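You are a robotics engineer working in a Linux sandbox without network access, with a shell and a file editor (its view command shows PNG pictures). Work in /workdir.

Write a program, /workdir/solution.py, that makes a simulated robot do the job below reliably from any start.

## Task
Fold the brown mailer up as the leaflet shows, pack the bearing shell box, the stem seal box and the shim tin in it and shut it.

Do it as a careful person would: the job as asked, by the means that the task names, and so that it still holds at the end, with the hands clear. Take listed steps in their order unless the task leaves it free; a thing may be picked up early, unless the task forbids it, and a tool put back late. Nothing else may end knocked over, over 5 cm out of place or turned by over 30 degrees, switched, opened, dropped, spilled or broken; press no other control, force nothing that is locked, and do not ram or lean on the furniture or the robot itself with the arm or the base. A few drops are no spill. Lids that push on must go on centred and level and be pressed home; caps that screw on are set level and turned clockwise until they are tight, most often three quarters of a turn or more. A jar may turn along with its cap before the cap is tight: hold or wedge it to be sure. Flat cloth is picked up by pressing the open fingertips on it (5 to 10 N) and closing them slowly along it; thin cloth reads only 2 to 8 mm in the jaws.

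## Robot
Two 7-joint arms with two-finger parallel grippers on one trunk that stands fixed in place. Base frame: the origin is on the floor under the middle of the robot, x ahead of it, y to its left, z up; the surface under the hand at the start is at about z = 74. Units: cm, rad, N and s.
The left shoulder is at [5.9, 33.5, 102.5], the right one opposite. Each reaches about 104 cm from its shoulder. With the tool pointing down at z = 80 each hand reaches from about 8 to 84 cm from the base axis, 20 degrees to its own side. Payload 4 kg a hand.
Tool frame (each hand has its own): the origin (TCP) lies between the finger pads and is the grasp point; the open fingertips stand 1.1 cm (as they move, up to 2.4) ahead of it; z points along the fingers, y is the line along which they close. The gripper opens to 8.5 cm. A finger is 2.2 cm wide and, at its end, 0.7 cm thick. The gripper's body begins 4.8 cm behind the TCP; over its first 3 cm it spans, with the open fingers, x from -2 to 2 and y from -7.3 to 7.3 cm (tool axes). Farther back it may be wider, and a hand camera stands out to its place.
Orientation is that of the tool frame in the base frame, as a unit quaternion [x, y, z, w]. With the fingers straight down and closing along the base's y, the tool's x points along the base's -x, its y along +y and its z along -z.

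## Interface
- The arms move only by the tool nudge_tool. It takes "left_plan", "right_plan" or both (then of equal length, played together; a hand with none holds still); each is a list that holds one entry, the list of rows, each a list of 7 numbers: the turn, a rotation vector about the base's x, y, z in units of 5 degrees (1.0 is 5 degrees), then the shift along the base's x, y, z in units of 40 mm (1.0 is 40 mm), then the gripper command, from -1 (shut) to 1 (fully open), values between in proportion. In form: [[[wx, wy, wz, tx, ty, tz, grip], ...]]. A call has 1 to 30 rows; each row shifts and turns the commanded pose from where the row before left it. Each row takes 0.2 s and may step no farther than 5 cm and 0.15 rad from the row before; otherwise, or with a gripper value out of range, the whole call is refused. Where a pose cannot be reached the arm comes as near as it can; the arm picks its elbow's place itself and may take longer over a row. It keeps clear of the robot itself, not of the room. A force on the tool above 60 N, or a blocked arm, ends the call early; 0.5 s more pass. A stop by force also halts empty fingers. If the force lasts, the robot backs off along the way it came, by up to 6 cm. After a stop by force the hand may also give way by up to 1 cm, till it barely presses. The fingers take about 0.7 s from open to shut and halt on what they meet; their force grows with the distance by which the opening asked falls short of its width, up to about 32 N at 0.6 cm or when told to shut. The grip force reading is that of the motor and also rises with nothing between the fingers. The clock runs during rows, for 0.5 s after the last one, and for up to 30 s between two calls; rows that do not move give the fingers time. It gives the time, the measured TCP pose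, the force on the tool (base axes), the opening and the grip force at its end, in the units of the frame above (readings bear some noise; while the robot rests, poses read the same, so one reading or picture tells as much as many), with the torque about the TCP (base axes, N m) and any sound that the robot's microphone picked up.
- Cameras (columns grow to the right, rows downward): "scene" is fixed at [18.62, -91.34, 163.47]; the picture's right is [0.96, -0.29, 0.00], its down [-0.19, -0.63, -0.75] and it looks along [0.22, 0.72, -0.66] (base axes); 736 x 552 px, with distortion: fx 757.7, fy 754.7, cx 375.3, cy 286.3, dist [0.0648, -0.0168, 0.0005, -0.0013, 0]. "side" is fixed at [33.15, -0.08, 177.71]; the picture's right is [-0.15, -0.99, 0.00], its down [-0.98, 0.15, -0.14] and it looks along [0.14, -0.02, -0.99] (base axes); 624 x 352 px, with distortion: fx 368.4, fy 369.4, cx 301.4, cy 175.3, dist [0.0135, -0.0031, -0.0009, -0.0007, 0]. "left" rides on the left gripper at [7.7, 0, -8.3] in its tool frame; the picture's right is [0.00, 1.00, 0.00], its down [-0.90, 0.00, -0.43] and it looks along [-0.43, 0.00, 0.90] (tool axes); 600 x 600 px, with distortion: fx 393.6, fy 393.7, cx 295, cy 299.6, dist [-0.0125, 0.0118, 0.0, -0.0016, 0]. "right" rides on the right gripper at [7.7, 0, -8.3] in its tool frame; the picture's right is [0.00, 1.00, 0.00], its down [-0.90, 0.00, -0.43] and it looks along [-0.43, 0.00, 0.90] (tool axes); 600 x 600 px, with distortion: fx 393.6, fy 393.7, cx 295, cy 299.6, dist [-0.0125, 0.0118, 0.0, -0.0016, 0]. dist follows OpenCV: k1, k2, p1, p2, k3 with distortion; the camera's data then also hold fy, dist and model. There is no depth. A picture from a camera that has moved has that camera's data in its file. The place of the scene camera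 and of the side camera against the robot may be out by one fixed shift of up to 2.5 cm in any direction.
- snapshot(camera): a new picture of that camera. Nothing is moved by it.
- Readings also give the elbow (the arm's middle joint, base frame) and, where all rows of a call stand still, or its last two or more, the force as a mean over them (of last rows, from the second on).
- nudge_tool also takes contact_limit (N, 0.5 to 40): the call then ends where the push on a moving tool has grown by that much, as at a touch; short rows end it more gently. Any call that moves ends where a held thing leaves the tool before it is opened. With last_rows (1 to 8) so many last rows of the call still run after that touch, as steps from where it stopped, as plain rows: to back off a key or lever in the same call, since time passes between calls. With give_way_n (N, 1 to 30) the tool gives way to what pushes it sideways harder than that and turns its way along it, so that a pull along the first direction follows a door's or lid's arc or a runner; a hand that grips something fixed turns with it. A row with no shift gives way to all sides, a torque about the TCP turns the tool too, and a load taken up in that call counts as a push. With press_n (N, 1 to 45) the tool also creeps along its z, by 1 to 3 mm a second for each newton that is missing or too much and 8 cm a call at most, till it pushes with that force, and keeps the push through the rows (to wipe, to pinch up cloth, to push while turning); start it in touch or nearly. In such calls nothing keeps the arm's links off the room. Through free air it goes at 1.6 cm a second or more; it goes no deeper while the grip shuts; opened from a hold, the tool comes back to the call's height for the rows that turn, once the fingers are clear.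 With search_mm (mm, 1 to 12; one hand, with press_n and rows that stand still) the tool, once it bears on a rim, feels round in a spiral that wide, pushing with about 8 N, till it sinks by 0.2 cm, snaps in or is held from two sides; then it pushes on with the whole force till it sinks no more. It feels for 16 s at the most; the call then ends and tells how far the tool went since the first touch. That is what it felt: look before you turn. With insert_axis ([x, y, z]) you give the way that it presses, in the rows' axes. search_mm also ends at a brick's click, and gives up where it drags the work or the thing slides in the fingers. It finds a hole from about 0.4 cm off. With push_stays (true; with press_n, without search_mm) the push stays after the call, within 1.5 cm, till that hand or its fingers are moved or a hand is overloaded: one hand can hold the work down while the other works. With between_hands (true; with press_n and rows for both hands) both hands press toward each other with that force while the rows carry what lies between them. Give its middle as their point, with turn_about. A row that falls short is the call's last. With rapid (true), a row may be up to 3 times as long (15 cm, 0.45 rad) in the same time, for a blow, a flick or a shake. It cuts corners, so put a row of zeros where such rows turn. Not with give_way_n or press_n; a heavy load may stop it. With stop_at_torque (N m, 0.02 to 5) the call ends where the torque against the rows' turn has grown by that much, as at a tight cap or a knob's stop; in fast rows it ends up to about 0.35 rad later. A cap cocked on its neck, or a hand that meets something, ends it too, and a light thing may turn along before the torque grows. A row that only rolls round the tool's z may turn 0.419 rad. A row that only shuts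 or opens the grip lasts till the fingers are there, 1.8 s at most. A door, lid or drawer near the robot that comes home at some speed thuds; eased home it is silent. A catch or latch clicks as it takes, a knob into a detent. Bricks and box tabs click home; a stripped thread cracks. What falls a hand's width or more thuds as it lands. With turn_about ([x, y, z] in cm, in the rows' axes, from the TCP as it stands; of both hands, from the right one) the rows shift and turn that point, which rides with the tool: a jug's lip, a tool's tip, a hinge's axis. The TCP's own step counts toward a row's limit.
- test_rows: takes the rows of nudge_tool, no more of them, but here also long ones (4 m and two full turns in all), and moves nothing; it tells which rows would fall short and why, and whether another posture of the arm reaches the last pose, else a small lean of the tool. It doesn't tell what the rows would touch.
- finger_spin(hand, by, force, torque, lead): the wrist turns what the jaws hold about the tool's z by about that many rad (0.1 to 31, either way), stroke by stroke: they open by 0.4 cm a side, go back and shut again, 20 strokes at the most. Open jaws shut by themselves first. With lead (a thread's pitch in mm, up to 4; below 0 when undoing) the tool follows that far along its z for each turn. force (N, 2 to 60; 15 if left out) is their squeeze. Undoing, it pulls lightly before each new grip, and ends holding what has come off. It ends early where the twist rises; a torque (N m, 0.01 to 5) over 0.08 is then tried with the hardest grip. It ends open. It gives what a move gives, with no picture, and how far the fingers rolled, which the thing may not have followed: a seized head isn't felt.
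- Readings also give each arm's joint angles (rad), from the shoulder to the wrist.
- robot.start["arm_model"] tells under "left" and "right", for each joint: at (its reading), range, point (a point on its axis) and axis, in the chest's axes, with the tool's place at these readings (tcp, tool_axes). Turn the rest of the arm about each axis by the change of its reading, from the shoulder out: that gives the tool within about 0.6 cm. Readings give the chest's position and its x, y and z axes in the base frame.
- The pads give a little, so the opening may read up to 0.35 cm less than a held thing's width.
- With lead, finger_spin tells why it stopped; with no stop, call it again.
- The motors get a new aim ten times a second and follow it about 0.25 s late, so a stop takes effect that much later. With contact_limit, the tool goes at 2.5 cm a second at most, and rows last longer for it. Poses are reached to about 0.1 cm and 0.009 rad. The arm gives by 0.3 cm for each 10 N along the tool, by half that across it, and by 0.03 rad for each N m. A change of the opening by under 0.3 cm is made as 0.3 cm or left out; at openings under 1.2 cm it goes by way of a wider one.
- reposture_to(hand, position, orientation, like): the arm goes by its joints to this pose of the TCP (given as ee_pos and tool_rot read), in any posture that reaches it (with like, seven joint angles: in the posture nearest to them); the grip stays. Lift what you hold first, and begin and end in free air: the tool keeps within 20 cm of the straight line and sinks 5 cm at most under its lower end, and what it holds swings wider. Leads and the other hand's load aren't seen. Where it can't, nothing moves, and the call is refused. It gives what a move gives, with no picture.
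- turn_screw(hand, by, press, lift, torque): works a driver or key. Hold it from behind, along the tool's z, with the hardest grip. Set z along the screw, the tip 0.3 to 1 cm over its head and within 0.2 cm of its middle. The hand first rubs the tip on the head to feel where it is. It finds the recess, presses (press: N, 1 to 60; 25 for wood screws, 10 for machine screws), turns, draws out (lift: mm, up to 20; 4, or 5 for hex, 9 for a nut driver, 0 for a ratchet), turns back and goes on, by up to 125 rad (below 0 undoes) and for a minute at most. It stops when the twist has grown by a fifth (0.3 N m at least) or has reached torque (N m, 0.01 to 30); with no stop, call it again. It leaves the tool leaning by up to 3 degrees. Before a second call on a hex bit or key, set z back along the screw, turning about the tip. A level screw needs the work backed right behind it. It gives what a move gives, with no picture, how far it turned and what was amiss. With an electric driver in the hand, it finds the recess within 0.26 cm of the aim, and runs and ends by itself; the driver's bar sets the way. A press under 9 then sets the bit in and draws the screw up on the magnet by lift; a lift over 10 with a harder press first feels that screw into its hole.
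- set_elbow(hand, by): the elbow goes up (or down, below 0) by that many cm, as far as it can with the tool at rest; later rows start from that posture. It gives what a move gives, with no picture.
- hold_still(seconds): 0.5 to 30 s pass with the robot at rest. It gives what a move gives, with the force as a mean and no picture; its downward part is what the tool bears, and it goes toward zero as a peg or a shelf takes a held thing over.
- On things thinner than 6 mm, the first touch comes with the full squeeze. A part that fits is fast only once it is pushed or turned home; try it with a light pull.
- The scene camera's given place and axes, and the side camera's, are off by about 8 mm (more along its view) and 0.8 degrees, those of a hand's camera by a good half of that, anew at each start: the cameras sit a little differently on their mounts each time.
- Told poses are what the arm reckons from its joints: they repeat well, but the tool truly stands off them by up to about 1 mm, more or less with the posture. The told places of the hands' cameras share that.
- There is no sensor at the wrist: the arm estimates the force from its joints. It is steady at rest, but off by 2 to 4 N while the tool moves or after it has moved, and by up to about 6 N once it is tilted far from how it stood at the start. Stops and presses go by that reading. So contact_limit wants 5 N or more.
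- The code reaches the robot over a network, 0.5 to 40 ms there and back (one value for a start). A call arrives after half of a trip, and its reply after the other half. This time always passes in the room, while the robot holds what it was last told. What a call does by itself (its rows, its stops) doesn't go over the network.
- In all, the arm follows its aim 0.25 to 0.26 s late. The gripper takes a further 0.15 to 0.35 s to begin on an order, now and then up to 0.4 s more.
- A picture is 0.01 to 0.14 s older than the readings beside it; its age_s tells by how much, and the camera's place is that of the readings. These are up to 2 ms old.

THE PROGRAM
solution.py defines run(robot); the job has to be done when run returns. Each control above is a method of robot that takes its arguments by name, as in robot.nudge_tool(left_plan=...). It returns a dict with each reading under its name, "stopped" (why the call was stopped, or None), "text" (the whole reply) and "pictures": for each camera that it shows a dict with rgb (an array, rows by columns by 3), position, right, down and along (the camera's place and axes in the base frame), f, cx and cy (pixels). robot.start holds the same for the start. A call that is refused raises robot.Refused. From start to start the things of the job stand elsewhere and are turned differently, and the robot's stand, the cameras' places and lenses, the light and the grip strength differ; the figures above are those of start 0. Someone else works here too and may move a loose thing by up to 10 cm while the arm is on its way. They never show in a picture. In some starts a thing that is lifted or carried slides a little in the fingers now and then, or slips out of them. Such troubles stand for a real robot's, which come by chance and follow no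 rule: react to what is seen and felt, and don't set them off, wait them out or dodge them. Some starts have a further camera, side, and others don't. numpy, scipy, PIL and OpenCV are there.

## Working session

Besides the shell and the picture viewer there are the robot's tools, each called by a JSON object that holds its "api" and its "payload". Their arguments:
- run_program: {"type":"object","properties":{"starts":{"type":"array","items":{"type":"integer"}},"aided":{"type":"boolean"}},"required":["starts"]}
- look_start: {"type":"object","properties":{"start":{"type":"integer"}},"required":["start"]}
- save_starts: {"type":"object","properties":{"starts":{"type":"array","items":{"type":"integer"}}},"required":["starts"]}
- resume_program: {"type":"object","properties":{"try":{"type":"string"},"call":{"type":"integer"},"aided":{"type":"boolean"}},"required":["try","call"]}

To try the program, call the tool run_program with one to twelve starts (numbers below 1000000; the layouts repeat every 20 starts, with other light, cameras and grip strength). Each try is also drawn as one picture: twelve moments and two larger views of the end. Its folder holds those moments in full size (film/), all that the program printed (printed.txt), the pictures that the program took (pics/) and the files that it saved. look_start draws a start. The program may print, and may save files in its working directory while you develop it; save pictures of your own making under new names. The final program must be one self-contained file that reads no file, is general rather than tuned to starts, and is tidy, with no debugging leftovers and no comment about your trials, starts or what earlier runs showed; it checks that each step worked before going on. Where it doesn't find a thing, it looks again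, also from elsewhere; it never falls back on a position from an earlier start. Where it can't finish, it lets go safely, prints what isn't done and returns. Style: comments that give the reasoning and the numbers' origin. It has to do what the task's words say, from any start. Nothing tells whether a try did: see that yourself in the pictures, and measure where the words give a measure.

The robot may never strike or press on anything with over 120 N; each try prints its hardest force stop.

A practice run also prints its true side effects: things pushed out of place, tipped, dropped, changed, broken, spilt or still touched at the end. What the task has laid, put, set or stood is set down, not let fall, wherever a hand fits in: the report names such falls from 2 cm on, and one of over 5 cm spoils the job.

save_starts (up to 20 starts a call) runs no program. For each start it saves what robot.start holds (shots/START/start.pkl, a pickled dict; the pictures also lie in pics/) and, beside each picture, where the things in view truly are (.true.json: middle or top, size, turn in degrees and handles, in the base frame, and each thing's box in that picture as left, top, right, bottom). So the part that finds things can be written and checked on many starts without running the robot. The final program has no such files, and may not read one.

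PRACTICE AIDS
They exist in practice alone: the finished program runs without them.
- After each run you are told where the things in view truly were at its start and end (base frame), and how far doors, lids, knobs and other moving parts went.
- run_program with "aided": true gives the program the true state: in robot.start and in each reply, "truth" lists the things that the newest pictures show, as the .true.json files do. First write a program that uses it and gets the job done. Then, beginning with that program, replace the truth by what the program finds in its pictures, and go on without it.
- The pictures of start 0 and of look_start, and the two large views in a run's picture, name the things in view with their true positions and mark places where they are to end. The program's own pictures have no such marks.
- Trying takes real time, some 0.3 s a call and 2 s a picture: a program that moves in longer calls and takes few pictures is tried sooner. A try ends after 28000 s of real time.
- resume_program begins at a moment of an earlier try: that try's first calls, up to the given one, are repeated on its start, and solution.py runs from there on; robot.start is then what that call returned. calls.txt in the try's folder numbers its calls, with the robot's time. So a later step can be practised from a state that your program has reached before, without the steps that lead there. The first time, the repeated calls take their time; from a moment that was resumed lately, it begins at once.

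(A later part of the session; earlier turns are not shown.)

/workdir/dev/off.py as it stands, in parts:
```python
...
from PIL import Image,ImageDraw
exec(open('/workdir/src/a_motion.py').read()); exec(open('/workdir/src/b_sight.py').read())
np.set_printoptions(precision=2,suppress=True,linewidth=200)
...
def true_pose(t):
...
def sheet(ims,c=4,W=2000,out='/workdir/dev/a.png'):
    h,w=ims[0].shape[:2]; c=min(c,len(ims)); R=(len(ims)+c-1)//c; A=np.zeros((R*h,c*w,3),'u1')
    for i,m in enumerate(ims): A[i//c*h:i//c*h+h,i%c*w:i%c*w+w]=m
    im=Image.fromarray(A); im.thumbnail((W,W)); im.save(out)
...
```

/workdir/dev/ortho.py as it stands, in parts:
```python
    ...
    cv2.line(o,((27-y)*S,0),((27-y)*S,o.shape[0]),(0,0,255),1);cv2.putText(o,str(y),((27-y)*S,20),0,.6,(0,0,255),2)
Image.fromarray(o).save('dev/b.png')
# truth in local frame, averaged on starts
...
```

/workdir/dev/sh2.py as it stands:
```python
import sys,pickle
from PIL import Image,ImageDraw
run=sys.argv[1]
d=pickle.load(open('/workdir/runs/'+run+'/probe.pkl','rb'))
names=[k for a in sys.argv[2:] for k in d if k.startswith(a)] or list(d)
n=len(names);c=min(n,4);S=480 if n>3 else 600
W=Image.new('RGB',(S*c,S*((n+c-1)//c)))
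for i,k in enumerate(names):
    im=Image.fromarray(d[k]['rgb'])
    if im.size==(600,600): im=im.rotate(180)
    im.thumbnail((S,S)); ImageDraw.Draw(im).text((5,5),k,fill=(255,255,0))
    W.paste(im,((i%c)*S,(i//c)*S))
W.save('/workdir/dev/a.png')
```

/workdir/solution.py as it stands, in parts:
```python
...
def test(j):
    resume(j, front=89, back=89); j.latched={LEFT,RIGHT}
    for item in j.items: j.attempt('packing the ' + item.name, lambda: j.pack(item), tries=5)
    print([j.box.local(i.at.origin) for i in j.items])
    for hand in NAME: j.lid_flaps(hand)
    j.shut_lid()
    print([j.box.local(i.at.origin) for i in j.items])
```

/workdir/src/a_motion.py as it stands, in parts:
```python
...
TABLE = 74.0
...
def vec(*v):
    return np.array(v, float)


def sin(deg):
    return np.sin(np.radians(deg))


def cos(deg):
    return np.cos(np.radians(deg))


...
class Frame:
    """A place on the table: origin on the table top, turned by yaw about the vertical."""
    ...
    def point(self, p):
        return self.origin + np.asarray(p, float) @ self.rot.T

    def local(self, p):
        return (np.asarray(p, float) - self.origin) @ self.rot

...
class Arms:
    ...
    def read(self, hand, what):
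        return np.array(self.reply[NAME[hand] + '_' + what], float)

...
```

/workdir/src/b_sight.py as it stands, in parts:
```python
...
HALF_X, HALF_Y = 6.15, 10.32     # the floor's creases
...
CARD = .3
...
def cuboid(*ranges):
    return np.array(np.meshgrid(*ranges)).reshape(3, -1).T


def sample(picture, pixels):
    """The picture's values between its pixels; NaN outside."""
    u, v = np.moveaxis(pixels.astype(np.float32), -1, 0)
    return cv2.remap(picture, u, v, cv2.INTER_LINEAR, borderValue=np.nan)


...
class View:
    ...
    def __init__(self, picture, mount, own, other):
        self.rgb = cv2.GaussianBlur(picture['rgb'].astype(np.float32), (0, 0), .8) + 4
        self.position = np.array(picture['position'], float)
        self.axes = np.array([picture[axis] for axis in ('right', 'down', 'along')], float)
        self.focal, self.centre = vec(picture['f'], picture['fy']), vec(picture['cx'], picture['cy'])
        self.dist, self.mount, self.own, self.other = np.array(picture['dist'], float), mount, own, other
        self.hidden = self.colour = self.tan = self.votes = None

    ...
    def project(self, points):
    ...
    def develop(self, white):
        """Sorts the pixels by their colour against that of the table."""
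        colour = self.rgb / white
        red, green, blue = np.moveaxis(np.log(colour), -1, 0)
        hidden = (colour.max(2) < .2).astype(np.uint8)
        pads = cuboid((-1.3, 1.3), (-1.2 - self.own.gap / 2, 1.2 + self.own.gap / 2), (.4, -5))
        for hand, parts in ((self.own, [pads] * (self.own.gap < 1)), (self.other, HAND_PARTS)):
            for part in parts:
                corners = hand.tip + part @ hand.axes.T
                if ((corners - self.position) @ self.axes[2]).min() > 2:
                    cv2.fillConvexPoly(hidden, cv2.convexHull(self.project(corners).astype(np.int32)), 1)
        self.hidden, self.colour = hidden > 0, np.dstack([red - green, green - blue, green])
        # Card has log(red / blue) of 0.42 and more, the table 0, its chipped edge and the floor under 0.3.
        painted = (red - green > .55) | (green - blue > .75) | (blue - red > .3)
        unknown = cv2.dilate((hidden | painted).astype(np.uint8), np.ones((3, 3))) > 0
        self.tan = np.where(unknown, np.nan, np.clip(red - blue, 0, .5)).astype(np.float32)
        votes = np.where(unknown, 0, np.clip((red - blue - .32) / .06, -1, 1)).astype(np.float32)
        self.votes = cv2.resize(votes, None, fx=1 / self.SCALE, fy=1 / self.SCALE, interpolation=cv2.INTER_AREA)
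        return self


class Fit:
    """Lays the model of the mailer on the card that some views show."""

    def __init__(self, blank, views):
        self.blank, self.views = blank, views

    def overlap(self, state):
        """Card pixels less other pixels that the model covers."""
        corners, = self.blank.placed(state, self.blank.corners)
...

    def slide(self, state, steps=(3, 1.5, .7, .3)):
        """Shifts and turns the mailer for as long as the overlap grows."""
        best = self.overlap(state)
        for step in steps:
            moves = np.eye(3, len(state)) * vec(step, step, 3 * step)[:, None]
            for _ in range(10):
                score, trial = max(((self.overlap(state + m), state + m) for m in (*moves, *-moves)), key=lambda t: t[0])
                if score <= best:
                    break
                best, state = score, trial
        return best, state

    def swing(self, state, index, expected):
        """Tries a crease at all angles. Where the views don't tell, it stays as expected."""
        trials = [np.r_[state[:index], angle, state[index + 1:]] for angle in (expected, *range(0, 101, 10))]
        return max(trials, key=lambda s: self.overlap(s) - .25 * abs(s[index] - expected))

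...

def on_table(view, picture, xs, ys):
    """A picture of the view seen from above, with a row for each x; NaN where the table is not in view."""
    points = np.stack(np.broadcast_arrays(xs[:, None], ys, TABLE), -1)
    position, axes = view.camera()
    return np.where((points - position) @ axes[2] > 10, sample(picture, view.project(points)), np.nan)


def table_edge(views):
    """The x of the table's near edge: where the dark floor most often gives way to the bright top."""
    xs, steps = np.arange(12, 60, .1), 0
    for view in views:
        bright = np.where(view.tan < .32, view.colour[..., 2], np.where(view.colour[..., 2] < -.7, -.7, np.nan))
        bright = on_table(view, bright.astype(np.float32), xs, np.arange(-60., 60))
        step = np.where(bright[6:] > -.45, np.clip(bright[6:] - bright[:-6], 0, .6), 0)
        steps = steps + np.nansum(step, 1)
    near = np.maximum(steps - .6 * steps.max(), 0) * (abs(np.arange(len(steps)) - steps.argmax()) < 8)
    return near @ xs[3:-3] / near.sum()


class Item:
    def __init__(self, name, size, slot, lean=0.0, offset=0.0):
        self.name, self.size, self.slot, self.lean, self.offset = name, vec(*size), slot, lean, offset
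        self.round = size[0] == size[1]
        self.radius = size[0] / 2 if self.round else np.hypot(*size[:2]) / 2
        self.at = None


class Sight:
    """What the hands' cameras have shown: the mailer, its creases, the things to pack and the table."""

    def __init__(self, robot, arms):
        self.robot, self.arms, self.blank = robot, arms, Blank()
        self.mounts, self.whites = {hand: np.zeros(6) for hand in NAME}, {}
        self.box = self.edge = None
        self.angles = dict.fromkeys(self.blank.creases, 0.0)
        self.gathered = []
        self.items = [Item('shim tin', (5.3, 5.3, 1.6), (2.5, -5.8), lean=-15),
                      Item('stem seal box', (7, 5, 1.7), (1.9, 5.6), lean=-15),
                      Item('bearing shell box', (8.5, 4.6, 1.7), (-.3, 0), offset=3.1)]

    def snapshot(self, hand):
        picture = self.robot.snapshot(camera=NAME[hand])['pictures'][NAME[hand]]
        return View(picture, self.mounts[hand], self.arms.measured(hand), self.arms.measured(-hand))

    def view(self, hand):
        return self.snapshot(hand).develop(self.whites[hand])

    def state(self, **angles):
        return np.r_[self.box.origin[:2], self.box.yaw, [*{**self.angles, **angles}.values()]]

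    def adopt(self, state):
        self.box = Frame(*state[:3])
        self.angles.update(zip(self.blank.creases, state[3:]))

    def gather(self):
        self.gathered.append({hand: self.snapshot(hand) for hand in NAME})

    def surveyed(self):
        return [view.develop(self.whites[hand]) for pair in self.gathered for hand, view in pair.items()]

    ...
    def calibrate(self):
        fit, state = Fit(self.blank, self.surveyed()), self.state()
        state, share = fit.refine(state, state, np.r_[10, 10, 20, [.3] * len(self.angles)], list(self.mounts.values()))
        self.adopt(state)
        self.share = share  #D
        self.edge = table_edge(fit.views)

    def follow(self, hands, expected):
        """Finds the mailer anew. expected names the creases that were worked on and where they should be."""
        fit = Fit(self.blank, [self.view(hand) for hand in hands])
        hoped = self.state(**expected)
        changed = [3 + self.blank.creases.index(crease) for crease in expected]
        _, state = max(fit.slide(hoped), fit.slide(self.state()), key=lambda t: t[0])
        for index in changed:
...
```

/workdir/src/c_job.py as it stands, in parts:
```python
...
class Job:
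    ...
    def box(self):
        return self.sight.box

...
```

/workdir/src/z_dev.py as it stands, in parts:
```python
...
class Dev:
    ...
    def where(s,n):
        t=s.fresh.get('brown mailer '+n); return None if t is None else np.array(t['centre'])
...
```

View /workdir/dev/a.png

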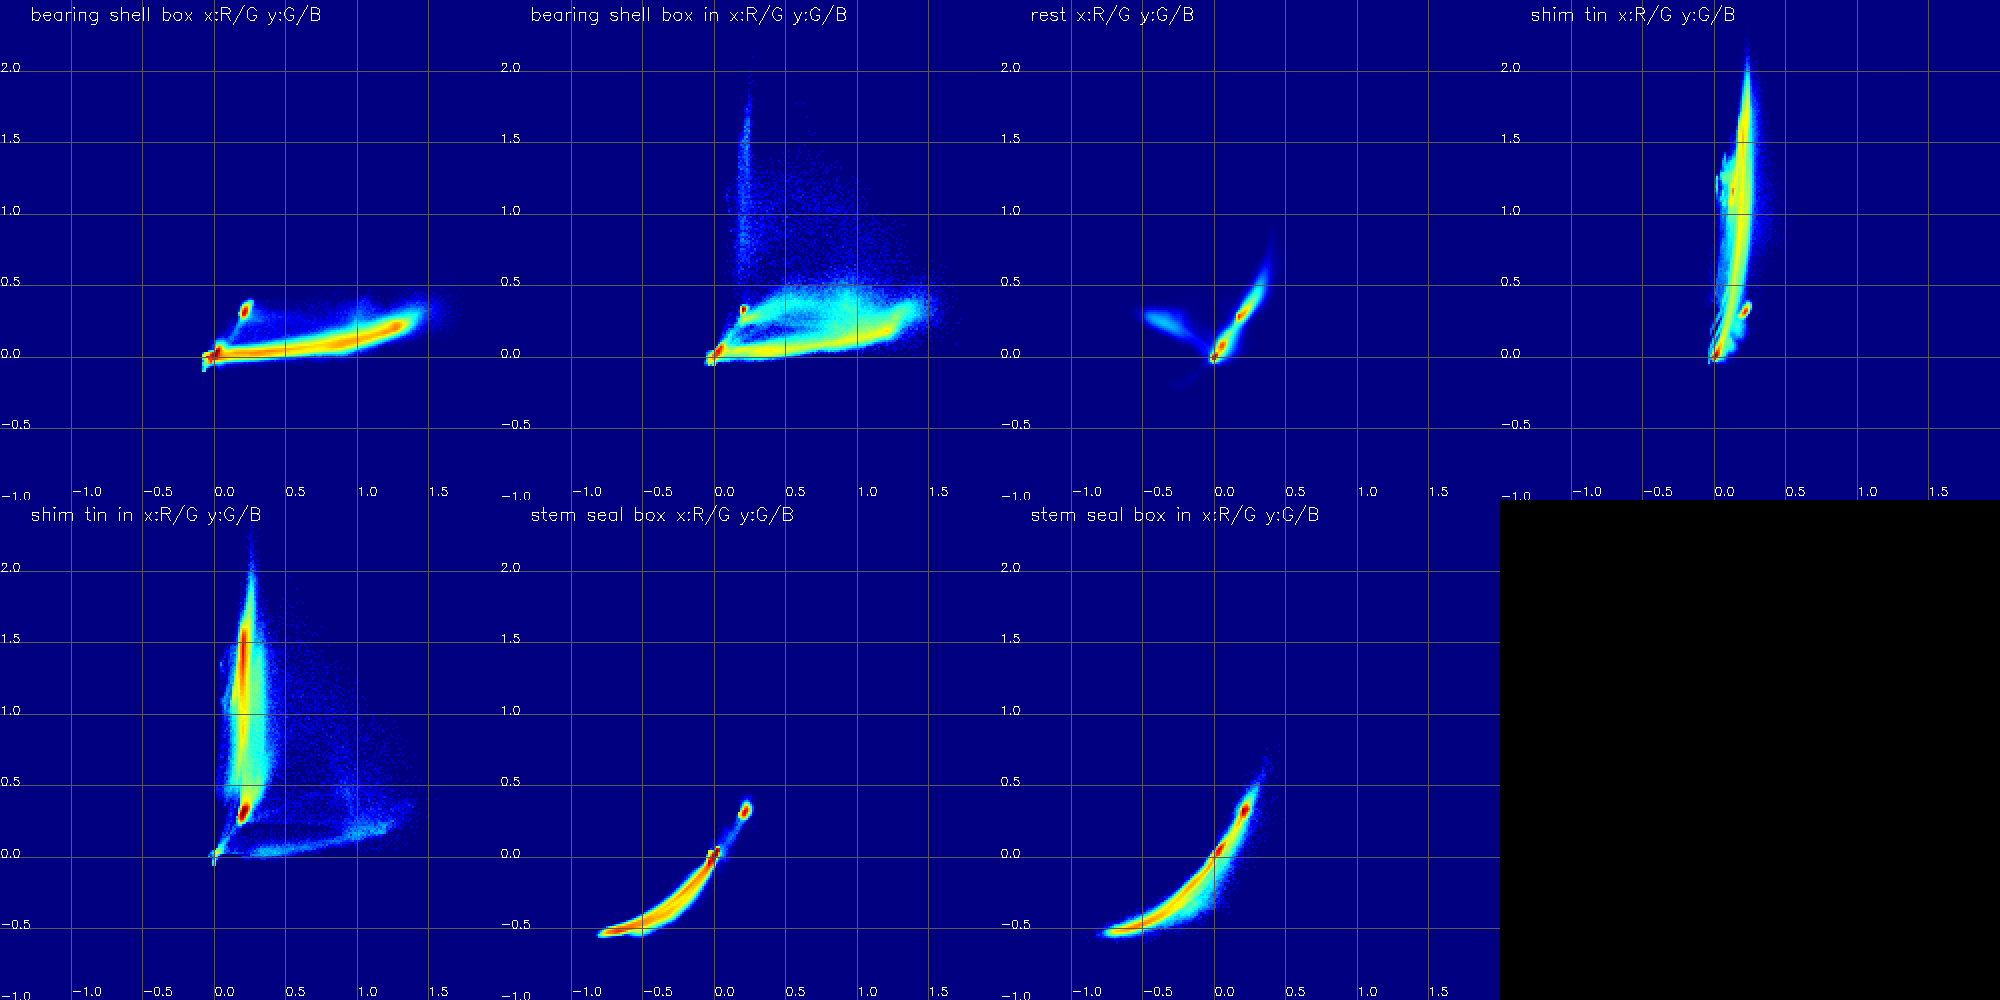

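```bash
cd /workdir; python3 - <<'E'
s=open('src/b_sight.py').read()
# generic climb
old=s[s.index("    def slide(self"):s.index("    def swing(self")]
s=s.replace(old,'''    def slide(self, state, steps=(3, 1.5, .7, .3)):
        return climb(self.overlap, state, steps, 3)

''')
s=s.replace('''class Fit:''','''def climb(score, state, steps, degrees):
    """Shifts and turns (so many degrees for each cm) what begins with x, y, yaw, for as long as its score grows."""
    best = score(state)
    for step in steps:
        moves = np.eye(3, len(state)) * vec(step, step, degrees * step)[:, None]
        for _ in range(10):
            value, trial = max(((score(state + m), state + m) for m in (*moves, *-moves)), key=lambda t: t[0])
            if value <= best:
                break
            best, state = value, trial
    return best, state


class Fit:''')
s=s.replace('''        self.hidden, self.colour = hidden > 0, np.dstack([red - green, green - blue, green])
        # Card has log(red / blue) of 0.42 and more, the table 0, its chipped edge and the floor under 0.3.
        painted = (red - green > .55) | (green - blue > .75) | (blue - red > .3)
        unknown = cv2.dilate((hidden | painted).astype(np.uint8), np.ones((3, 3))) > 0
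''','''        self.hidden, self.bright = hidden > 0, green
        # Table, floor and card, lit or shaded, lie on the line warm = 0.65 x sunny; the paints lie off it.
        warm, sunny = red - green, green - blue
        self.paints = {name: np.clip((off - .12) / .15, 0, 1) * ~self.hidden for name, off in (
            ('red', np.minimum(warm - .7 * sunny, warm)),
            ('yellow', np.minimum(sunny - 1.8 * warm - .08, 4 * warm + .3)),
            ('blue', np.minimum(-warm - sunny, -2 * sunny)))}
        # Card has log(red / blue) of 0.42 and more, the table 0, its chipped edge and the floor under 0.3.
        unknown = cv2.dilate((self.hidden | (sum(self.paints.values()) > .5)).astype(np.uint8), np.ones((3, 3))) > 0
''')
s=s.replace("self.hidden = self.colour = self.tan","self.hidden = self.bright = self.paints = self.tan")
s=s.replace("np.where(view.tan < .32, view.colour[..., 2], np.where(view.colour[..., 2] < -.7, -.7, np.nan))","np.where(view.tan < .32, view.bright, np.where(view.bright < -.7, -.7, np.nan))")
s=s.replace('''def on_table(view, picture, xs, ys):''','''def on_table(view, picture, xs, ys, height=0.0):''').replace("xs[:, None], ys, TABLE), -1)","xs[:, None], ys, TABLE + height), -1)").replace("sample(picture, view.project(points)), np.nan)","sample(picture.astype(np.float32), view.project(points)), np.nan)").replace("on_table(view, bright.astype(np.float32), xs","on_table(view, bright, xs")
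old=s[s.index("class Item:"):s.index("class Sight:")]
s=s.replace(old,'''class Item:
    """A thing to pack: its paint and size, its place in the mailer, and how the hand leans and how far
    from its middle it takes it."""

    def __init__(self, name, paint, size, slot, lean=0.0, offset=0.0):
        self.name, self.paint, self.size = name, paint, vec(*size)
        self.slot, self.lean, self.offset = slot, lean, offset
        self.round = size[0] == size[1]
        self.radius = size[0] / 2 if self.round else np.hypot(*size[:2]) / 2
        self.corners = cuboid((-.5, .5), (-.5, .5), (0, 1)) * size
        if self.round:
            self.corners = np.array([(cos(a) / 2, sin(a) / 2, z) for a in range(0, 360, 18) for z in (0, 1)]) * size
        self.at = None

    def evidence(self, view, around):
        """For the part of the picture near that point: its corner, how much each pixel is painted like
        this thing, and its vote. The boxes' labels are white, so what outshines the table counts too."""
        reach = view.project(around + cuboid((-8, 8), (-8, 8), (0, 2)))
        low, high = np.clip([reach.min(0), reach.max(0)], 0, view.tan.shape[::-1]).astype(int)
        part = np.s_[low[1]:high[1], low[0]:high[0]]
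        paint, bright, tan = view.paints[self.paint][part], view.bright[part], view.tan[part]
        ground = bright[np.isfinite(tan)]
        if paint.sum() < 30 or not ground.size:
            return None
        label = np.clip((bright - np.percentile(ground, 60) - .1) / .1, 0, 1) * (tan < .25) * (not self.round)
        return view, low, paint, np.where(view.hidden[part], 0, np.maximum(paint, .7 * label) - .25)

    def covered(self, state, view, low, picture):
        """The sum of a picture's values within the thing's outline, and that outline's area."""
        outline = cv2.convexHull(((view.project(Frame(*state).point(self.corners)) - low) * 16).astype(np.int32))
        mask = cv2.fillConvexPoly(np.zeros(picture.shape, np.uint8), outline, 1, shift=4)
        return picture[mask > 0].sum(), cv2.contourArea(outline) / 16 ** 2

    def fit(self, views, around):
        """Lays the thing's outline on what the views show near that point; None if too little of it shows."""
        seen = [e for e in (self.evidence(view, around) for view in views) if e]

        def score(state):
            return sum(self.covered(state, view, low, votes)[0] for view, low, _, votes in seen)

        starts = [climb(score, vec(*around[:2], yaw), (1, .5), 10) for yaw in range(0, 1 if self.round else 180, 45)]
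        _, state = climb(score, max(starts, key=lambda t: t[0])[1], (.5, .25, .12, .06), 10 * (not self.round))
        shares = [np.divide(*self.covered(state, view, low, paint)) for view, low, paint, _ in seen]
        self.shares = shares  #D
        return Frame(*state) if max(shares, default=0) > .15 else None


''')
s=s.replace("Item('shim tin', (","Item('shim tin', 'yellow', (").replace("Item('stem seal box', (","Item('stem seal box', 'blue', (").replace("Item('bearing shell box', (","Item('bearing shell box', 'red', (")
s=s.replace('''        self.edge = table_edge(fit.views)
''','''        self.edge = table_edge(fit.views)
        grey = [on_table(v, (v.tan < .1) & (v.bright > -.7), *MAP) for v in fit.views]
        card = [on_table(v, v.tan > .36, *MAP) for v in fit.views]
        self.bare = (np.nansum(grey, 0) > .5) & (MAP[0] > self.edge)[:, None]
        self.top = self.bare | (np.nansum(card, 0) > .5)
        for item in self.items:
            self.locate(item, fit.views)
''')
s=s.replace('''class Sight:''','''MAP = np.arange(15., 105), np.arange(-70., 71)      # the x and y of the table's map, a cell for each cm


class Sight:''')
s+='''
    def locate(self, item, views):
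        """Looks for the thing where most of its paint lies on the table; tells whether it is there."""
        paint = np.nansum([on_table(view, view.paints[item.paint], *MAP, 1.2) for view in views], 0)
        paint = cv2.blur(paint, (5, 5)) * (cv2.blur(self.top.astype(np.float32), (17, 17)) > .3)
        row, column = np.unravel_index(paint.argmax(), paint.shape)
        at = item.fit(views, vec(MAP[0][row], MAP[1][column], TABLE)) if paint.max() > .1 else None
        item.at = at or item.at
        return at is not None

    def spot(self, item, hand):
        return self.locate(item, [self.view(hand)])
'''
open('src/b_sight.py','w').write(s)
E
cat > /tmp/t6.py <<'E'
exec(open('/workdir/dev/off.py').read())
st={}; ims=[]; maps=[]
def err(it,t):
    e=Frame(*t['centre'][:2],t['yaw']).local(it.at.origin)[:2]; return np.r_[e,0 if it.round else (it.at.yaw-t['yaw']+90)%180-90]
def crop(v,it,txt):
    im=np.clip(v.rgb*1.2,0,255).astype('u1'); c=v.project(it.at.point(it.corners)); cv2.polylines(im,[cv2.convexHull(c.astype('i4'))],True,(0,255,0))
    m=np.clip(c.mean(0),125,475).astype(int); im=im[m[1]-125:m[1]+125,m[0]-125:m[0]+125].copy(); cv2.putText(im,txt,(2,12),0,.4,(255,255,0)); return im
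for run in [r for a in sys.argv[1].split(',') for r in sorted(glob.glob('runs/'+a+'*'))]:
    t0=time.time(); d,S,ev=surveyed(run); T={}
    for k in list(d)[:8]: T.update(d[k]['truth'])
    maps.append(cv2.resize(np.dstack([S.bare,S.top,S.top]).astype('u1')[::-1,::-1]*255,None,fx=3,fy=3,interpolation=0))
    for it in S.items:
        if it.at is None: print(run,it.name,'NOT FOUND'); continue
        e=err(it,T[it.name]); st.setdefault('survey '+it.paint,[]).append(np.r_[e,max(it.shares)])
        if abs(e[:2]).max()>.4 or abs(e[2])>5: print(run,'survey',it.name,e,it.at.origin,np.array(it.shares))
    for e in ev:
        (h,k),*_=e.items(); p=d[k]
        if 'hand' not in p: continue
        it=[i for i in S.items if i.name==k[4:]][0]; S.cur=e; t=p['truth'].get(it.name); v=S.view(h); t0=time.time(); ok=S.locate(it,[v]); dt=time.time()-t0
        if not ok or not t: print(run,k,'found',ok,'truth',bool(t)); continue
        e=err(it,t); inside=t['centre'][2]>74.95; kind=('in ' if inside else 'hi ' if v.own.tip[2]>84 else 'lo ')+it.paint
        st.setdefault(kind,[]).append(np.r_[e,max(it.shares)])
        if abs(e[:2]).max()>.35 or abs(e[2])>4: print(run,k,kind,e,np.array(it.shares),'%.1fs'%dt); ims.append(crop(v,it,run[5:]+k))
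for k,v in sorted(st.items()): v=np.array(v); print('%-14s'%k,len(v),'sd',v.std(0),'max',abs(v[:,:3]).max(0),'minq %.2f'%v[:,3].min())
if ims: sheet(ims[:32],8)
sheet(maps,4,out='dev/b.png')
E
python3 /tmp/t6.py 071_,065_,064_
```

```text
runs/071_start61 057_shim tin in yellow [0.39 0.34 0.  ] [0.98] 0.0s
runs/071_start61 060_stem seal box hi blue [-41.23   1.99 -70.5 ] [0.88] 0.0s
runs/071_start61 063_stem seal box in blue [-0.47 -0.14  0.2 ] [0.46] 0.1s
runs/071_start67 051_shim tin in yellow [ 0.47 -0.09  0.  ] [0.98] 0.0s
runs/071_start67 057_stem seal box in blue [ 0.42  0.22 -0.6 ] [0.42] 0.1s
runs/071_start69 048_shim tin in yellow [-0.5   0.04  0.  ] [0.98] 0.0s
runs/071_start70 064_stem seal box in blue [-0.38  1.16  5.2 ] [0.54] 0.1s
runs/071_start78 060_stem seal box in blue [-0.39  0.12 -3.4 ] [0.5] 0.0s
runs/065_start43 009_bearing shell box lo red [-0.46  0.53 -0.2 ] [0.65] 0.0s
runs/065_start43 050_shim tin in yellow [0.02 0.4  0.  ] [1.] 0.0s
runs/065_start43 056_stem seal box in blue [-0.37 -0.16  0.2 ] [0.53] 0.0s
runs/065_start46 045_shim tin in yellow [ 0.48 -0.06  0.  ] [0.99] 0.0s
runs/065_start46 051_stem seal box in blue [-0.48  0.01  0.9 ] [0.52] 0.0s
runs/065_start50 060_shim tin in yellow [-0.38  0.06  0.  ] [0.99] 0.0s
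runs/065_start50 066_stem seal box in blue [-0.4 -0.2  0.6] [0.61] 0.0s
runs/065_start58 063_shim tin in yellow [-0.37  0.09  0.  ] [1.] 0.0s
runs/065_start58 069_stem seal box in blue [-0.5   0.01 -1.8 ] [0.59] 0.1s
hi blue        22 sd [ 8.58  0.41 14.73  0.06] max [41.23  1.99 70.5 ] minq 0.61
hi red         31 sd [0.1  0.1  0.4  0.12] max [0.2  0.21 1.  ] minq 0.29
hi yellow      23 sd [0.17 0.09 0.   0.12] max [0.34 0.17 0.  ] minq 0.52
in blue        10 sd [0.3  0.37 2.25 0.07] max [0.5  1.16 5.2 ] minq 0.39
in red         10 sd [0.21 0.07 0.38 0.01] max [0.32 0.2  1.2 ] minq 0.64
in yellow      10 sd [0.36 0.16 0.   0.01] max [0.5 0.4 0. ] minq 0.98
lo blue        17 sd [0.07 0.08 0.37 0.05] max [0.15 0.18 1.1 ] minq 0.47
lo red         23 sd [0.14 0.13 0.41 0.03] max [0.46 0.53 1.  ] minq 0.52
lo yellow      17 sd [0.17 0.07 0.   0.02] max [0.33 0.17 0.  ] minq 0.91
survey blue    16 sd [0.07 0.06 0.49 0.05] max [0.14 0.18 1.1 ] minq 0.66
survey red     16 sd [0.1  0.11 0.54 0.04] max [0.21 0.21 1.5 ] minq 0.65
survey yellow  16 sd [0.15 0.09 0.   0.02] max [0.26 0.2  0.  ] minq 0.90
```

View /workdir/dev/a.png

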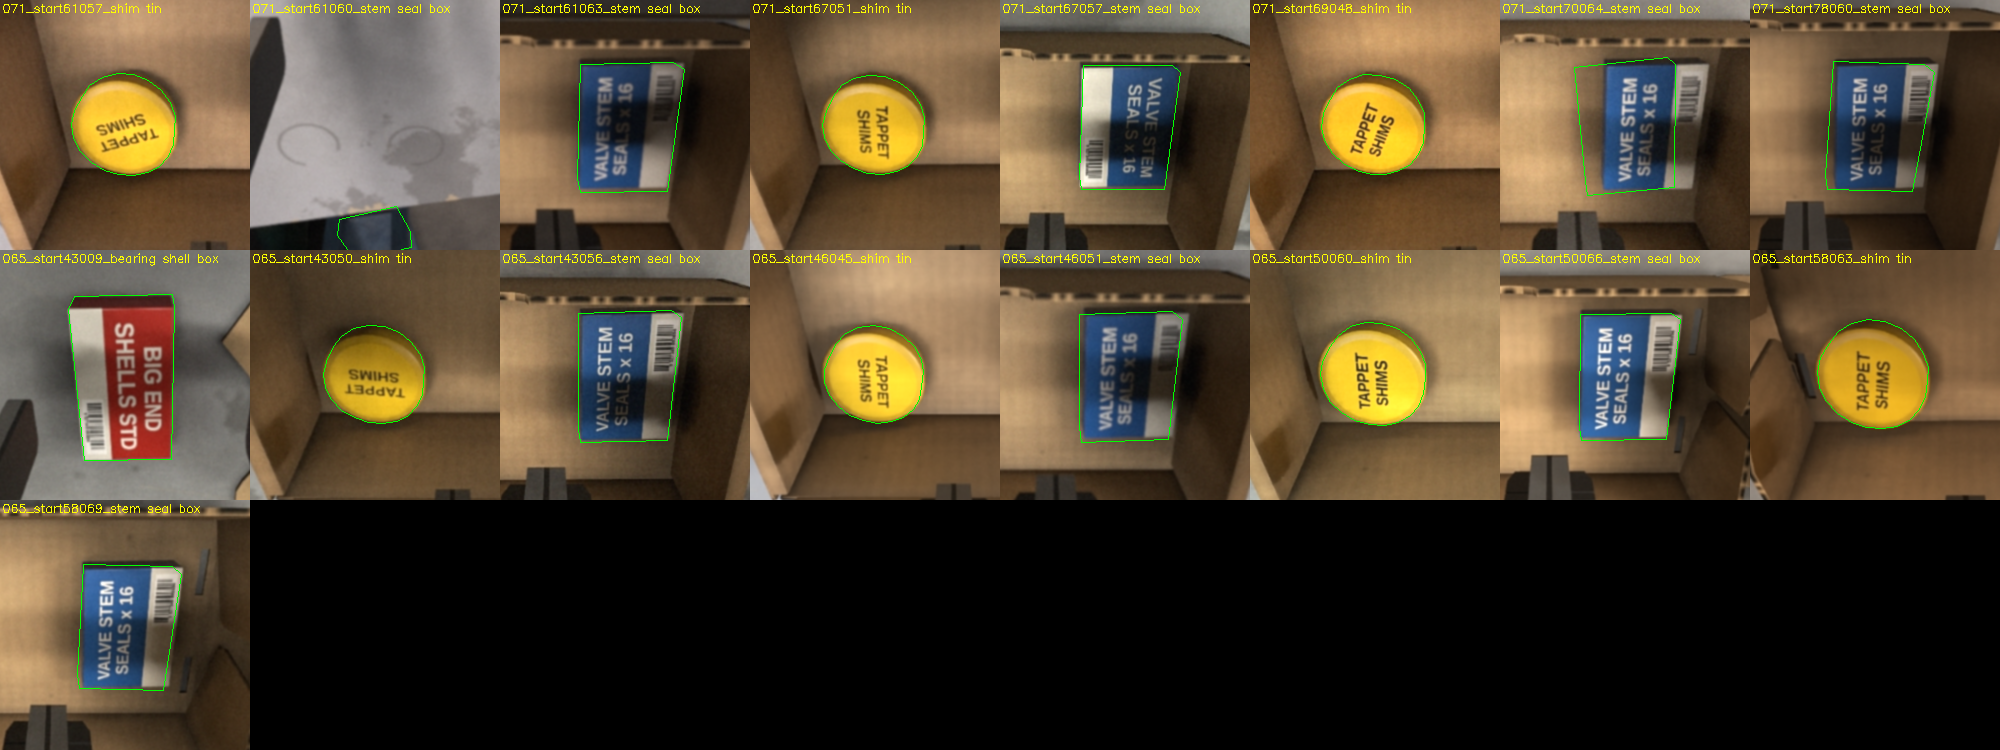

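View /workdir/dev/b.png

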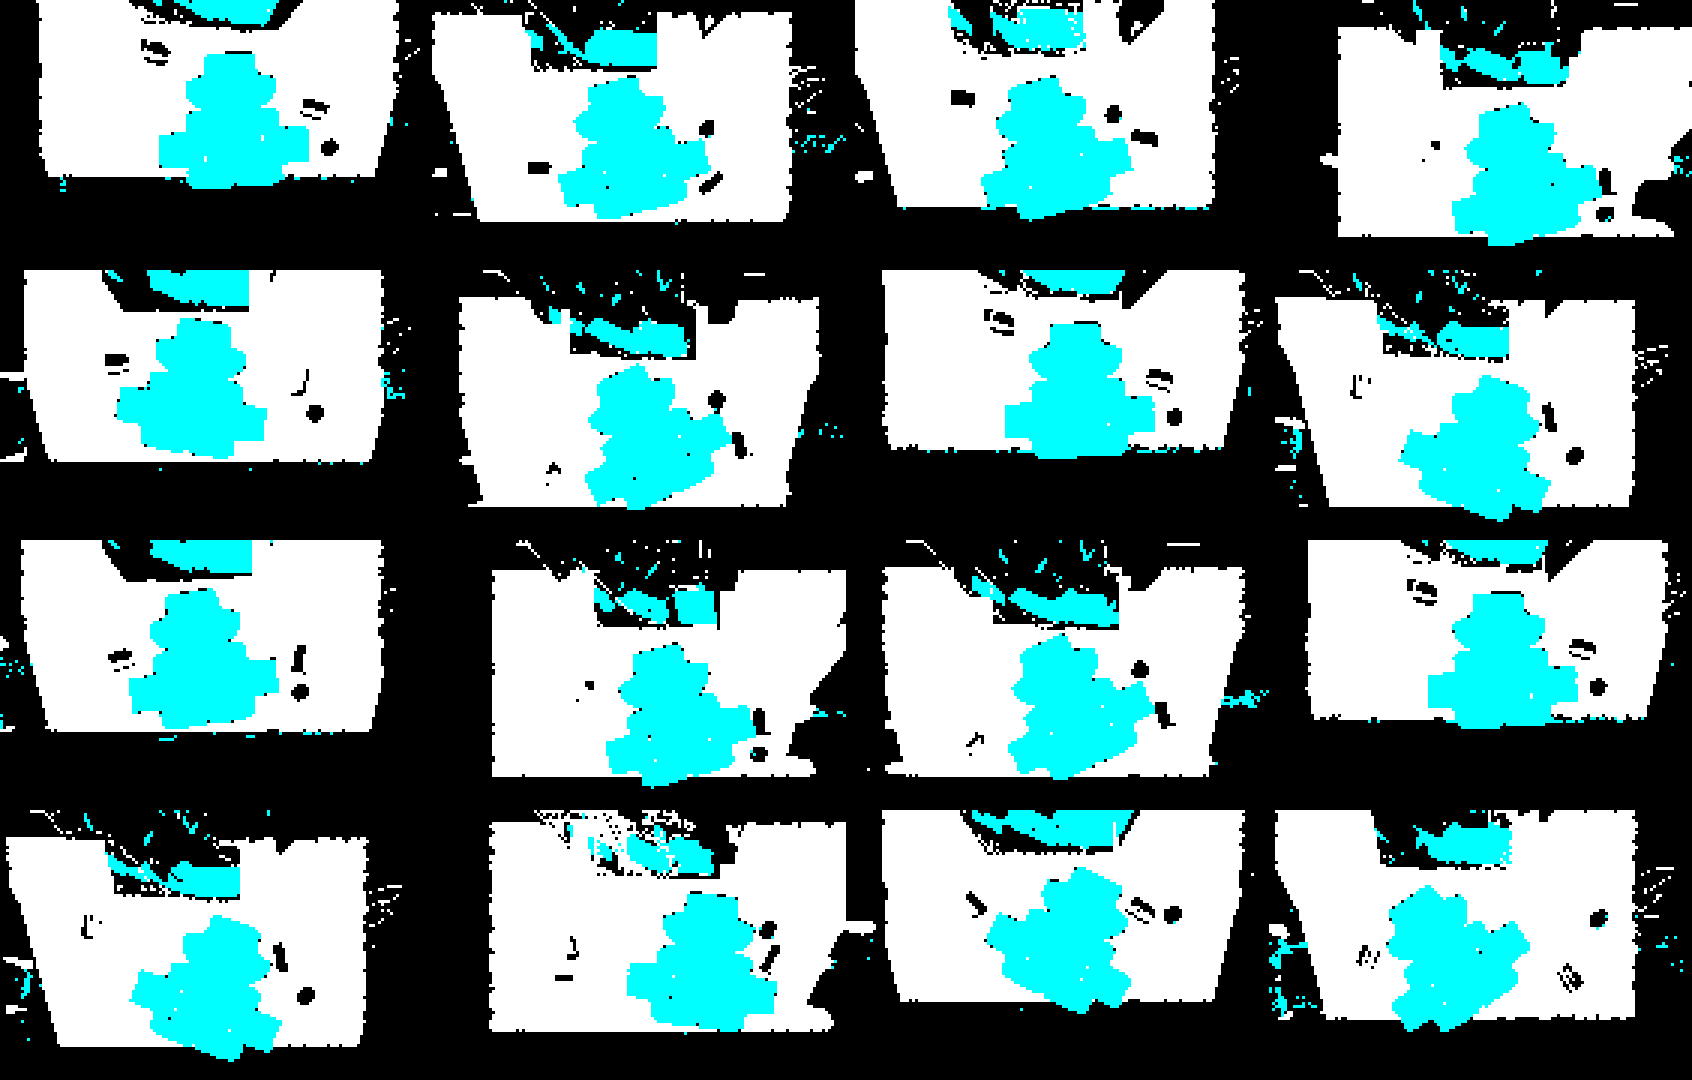

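```bash
cd /workdir; python3 - <<'E'
s=open('src/b_sight.py').read()
s=s.replace("for a in range(0, 360, 18) for z in (0, 1)]) * size","for a in range(0, 360, 18) for z in (.5, 1)]) * size")
s=s.replace('''        ground = bright[np.isfinite(tan)]
        if paint.sum() < 30 or not ground.size:
            return None
        label = np.clip((bright - np.percentile(ground, 60) - .1) / .1, 0, 1) * (tan < .25) * (not self.round)
        return view, low, paint, np.where(view.hidden[part], 0, np.maximum(paint, .7 * label) - .25)
''','''        ground = bright[np.isfinite(tan)]
        if paint.sum() < 30 or not ground.size:
            return None
        label = tan < .36
        if around[2] == TABLE:
            label = np.clip((bright - np.percentile(ground, 60) - .1) / .1, 0, 1) * (tan < .25)
        return view, low, paint, np.where(view.hidden[part], 0, np.maximum(paint, .7 * label * (not self.round)) - .25)
''')
s=s.replace('''        starts = [climb(score, vec(*around[:2], yaw), (1, .5), 10)''','''        starts = [climb(score, vec(*around[:2], yaw, around[2]), (1, .5), 10)''')
old=s[s.index("        grey = [on_table"):s.index("        for item in self.items:\n            self.locate")]
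s=s.replace(old,'''        self.bare = table_map(fit.views, lambda v: (v.tan < .12) & (v.bright > -.4), self.edge)
        self.top = table_map(fit.views, lambda v: (v.tan < .12) & (v.bright > -.4) | (v.tan > .36), self.edge)
''')
s=s.replace('''MAP = np.arange(15., 105), np.arange(-70., 71)      # the x and y of the table's map, a cell for each cm
''','''MAP = np.arange(15., 120), np.arange(-75., 76)      # the x and y of the table's map, a cell for each cm
CELLS = np.stack(np.broadcast_arrays(MAP[0][:, None], MAP[1], TABLE), -1)


def table_map(views, test, edge):
    """The cells that pass the test in a third of the views that show them, without specks and small holes."""
    shown = np.array([on_table(view, np.where(view.hidden, np.nan, test(view)), *MAP) for view in views])
    passed = (3 * np.nansum(shown, 0) > np.isfinite(shown).sum(0)) & (CELLS[..., 0] > edge)
    passed = cv2.morphologyEx(passed.astype(np.uint8), cv2.MORPH_OPEN, np.ones((3, 3)))
    return cv2.morphologyEx(passed, cv2.MORPH_CLOSE, np.ones((9, 9)))
''')
old=s[s.index("        paint = cv2.blur(paint"):s.index("        item.at = at or item.at")]
s=s.replace(old,'''        paint = cv2.blur(paint, (5, 5)) * cv2.erode(self.top, np.ones((3, 3)))
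        if item.at:
            paint *= np.interp(np.linalg.norm(CELLS - item.at.origin, axis=2), (12, 30), (1, .2))
        around = CELLS.reshape(-1, 3)[paint.argmax()]
        at = item.fit(views, around + CARD * Z * self.inside(around)) if paint.max() > .08 else None
''')
s=s.replace('''    def spot(self''','''    def inside(self, point):
        return bool((abs(self.box.local(point)[:2]) < (HALF_X, HALF_Y)).all())

    def bare_spots(self):
        """Places with 6 cm of bare table around them, well short of the leaflet behind the blank."""
        return CELLS[(cv2.erode(self.bare, np.ones((13, 13))) > 0) & (CELLS[..., 0] < self.box.origin[0] + 25)]

    def spot(self''')
open('src/b_sight.py','w').write(s)
t=open('/tmp/t6.py').read()
t=t.replace("        if 'hand' not in p: continue\n","        if 'hand' not in p:\n            tp=true_pose(p['truth'])\n            if tp is not None: S.box=Frame(*tp)\n            continue\n")
open('/tmp/t6.py','w').write(t)
E
python3 /tmp/t6.py 071_,065_,064_; python3 dev/sh2.py 071_start61 060 061 053 054
```

```text
runs/065_start43 009_bearing shell box lo red [-0.46  0.53 -0.2 ] [0.65] 0.1s
hi blue        22 sd [0.08 0.09 0.43 0.03] max [0.15 0.2  1.4 ] minq 0.61
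hi red         31 sd [0.1  0.1  0.4  0.12] max [0.2  0.21 1.  ] minq 0.29
hi yellow      23 sd [0.1  0.07 0.   0.13] max [0.22 0.19 0.  ] minq 0.53
in blue        10 sd [0.15 0.04 0.48 0.06] max [0.29 0.11 0.9 ] minq 0.38
in red         10 sd [0.11 0.08 0.47 0.01] max [0.2  0.19 0.6 ] minq 0.63
in yellow      10 sd [0.11 0.05 0.   0.  ] max [0.2  0.12 0.  ] minq 1.00
lo blue        17 sd [0.07 0.08 0.37 0.05] max [0.15 0.18 1.1 ] minq 0.47
lo red         23 sd [0.14 0.13 0.41 0.03] max [0.46 0.53 1.  ] minq 0.52
lo yellow      17 sd [0.1  0.08 0.   0.01] max [0.19 0.17 0.  ] minq 0.97
survey blue    16 sd [0.07 0.06 0.49 0.05] max [0.14 0.18 1.1 ] minq 0.66
survey red     16 sd [0.1  0.11 0.54 0.04] max [0.21 0.21 1.5 ] minq 0.65
survey yellow  16 sd [0.1  0.07 0.   0.01] max [0.22 0.13 0.  ] minq 0.99
```

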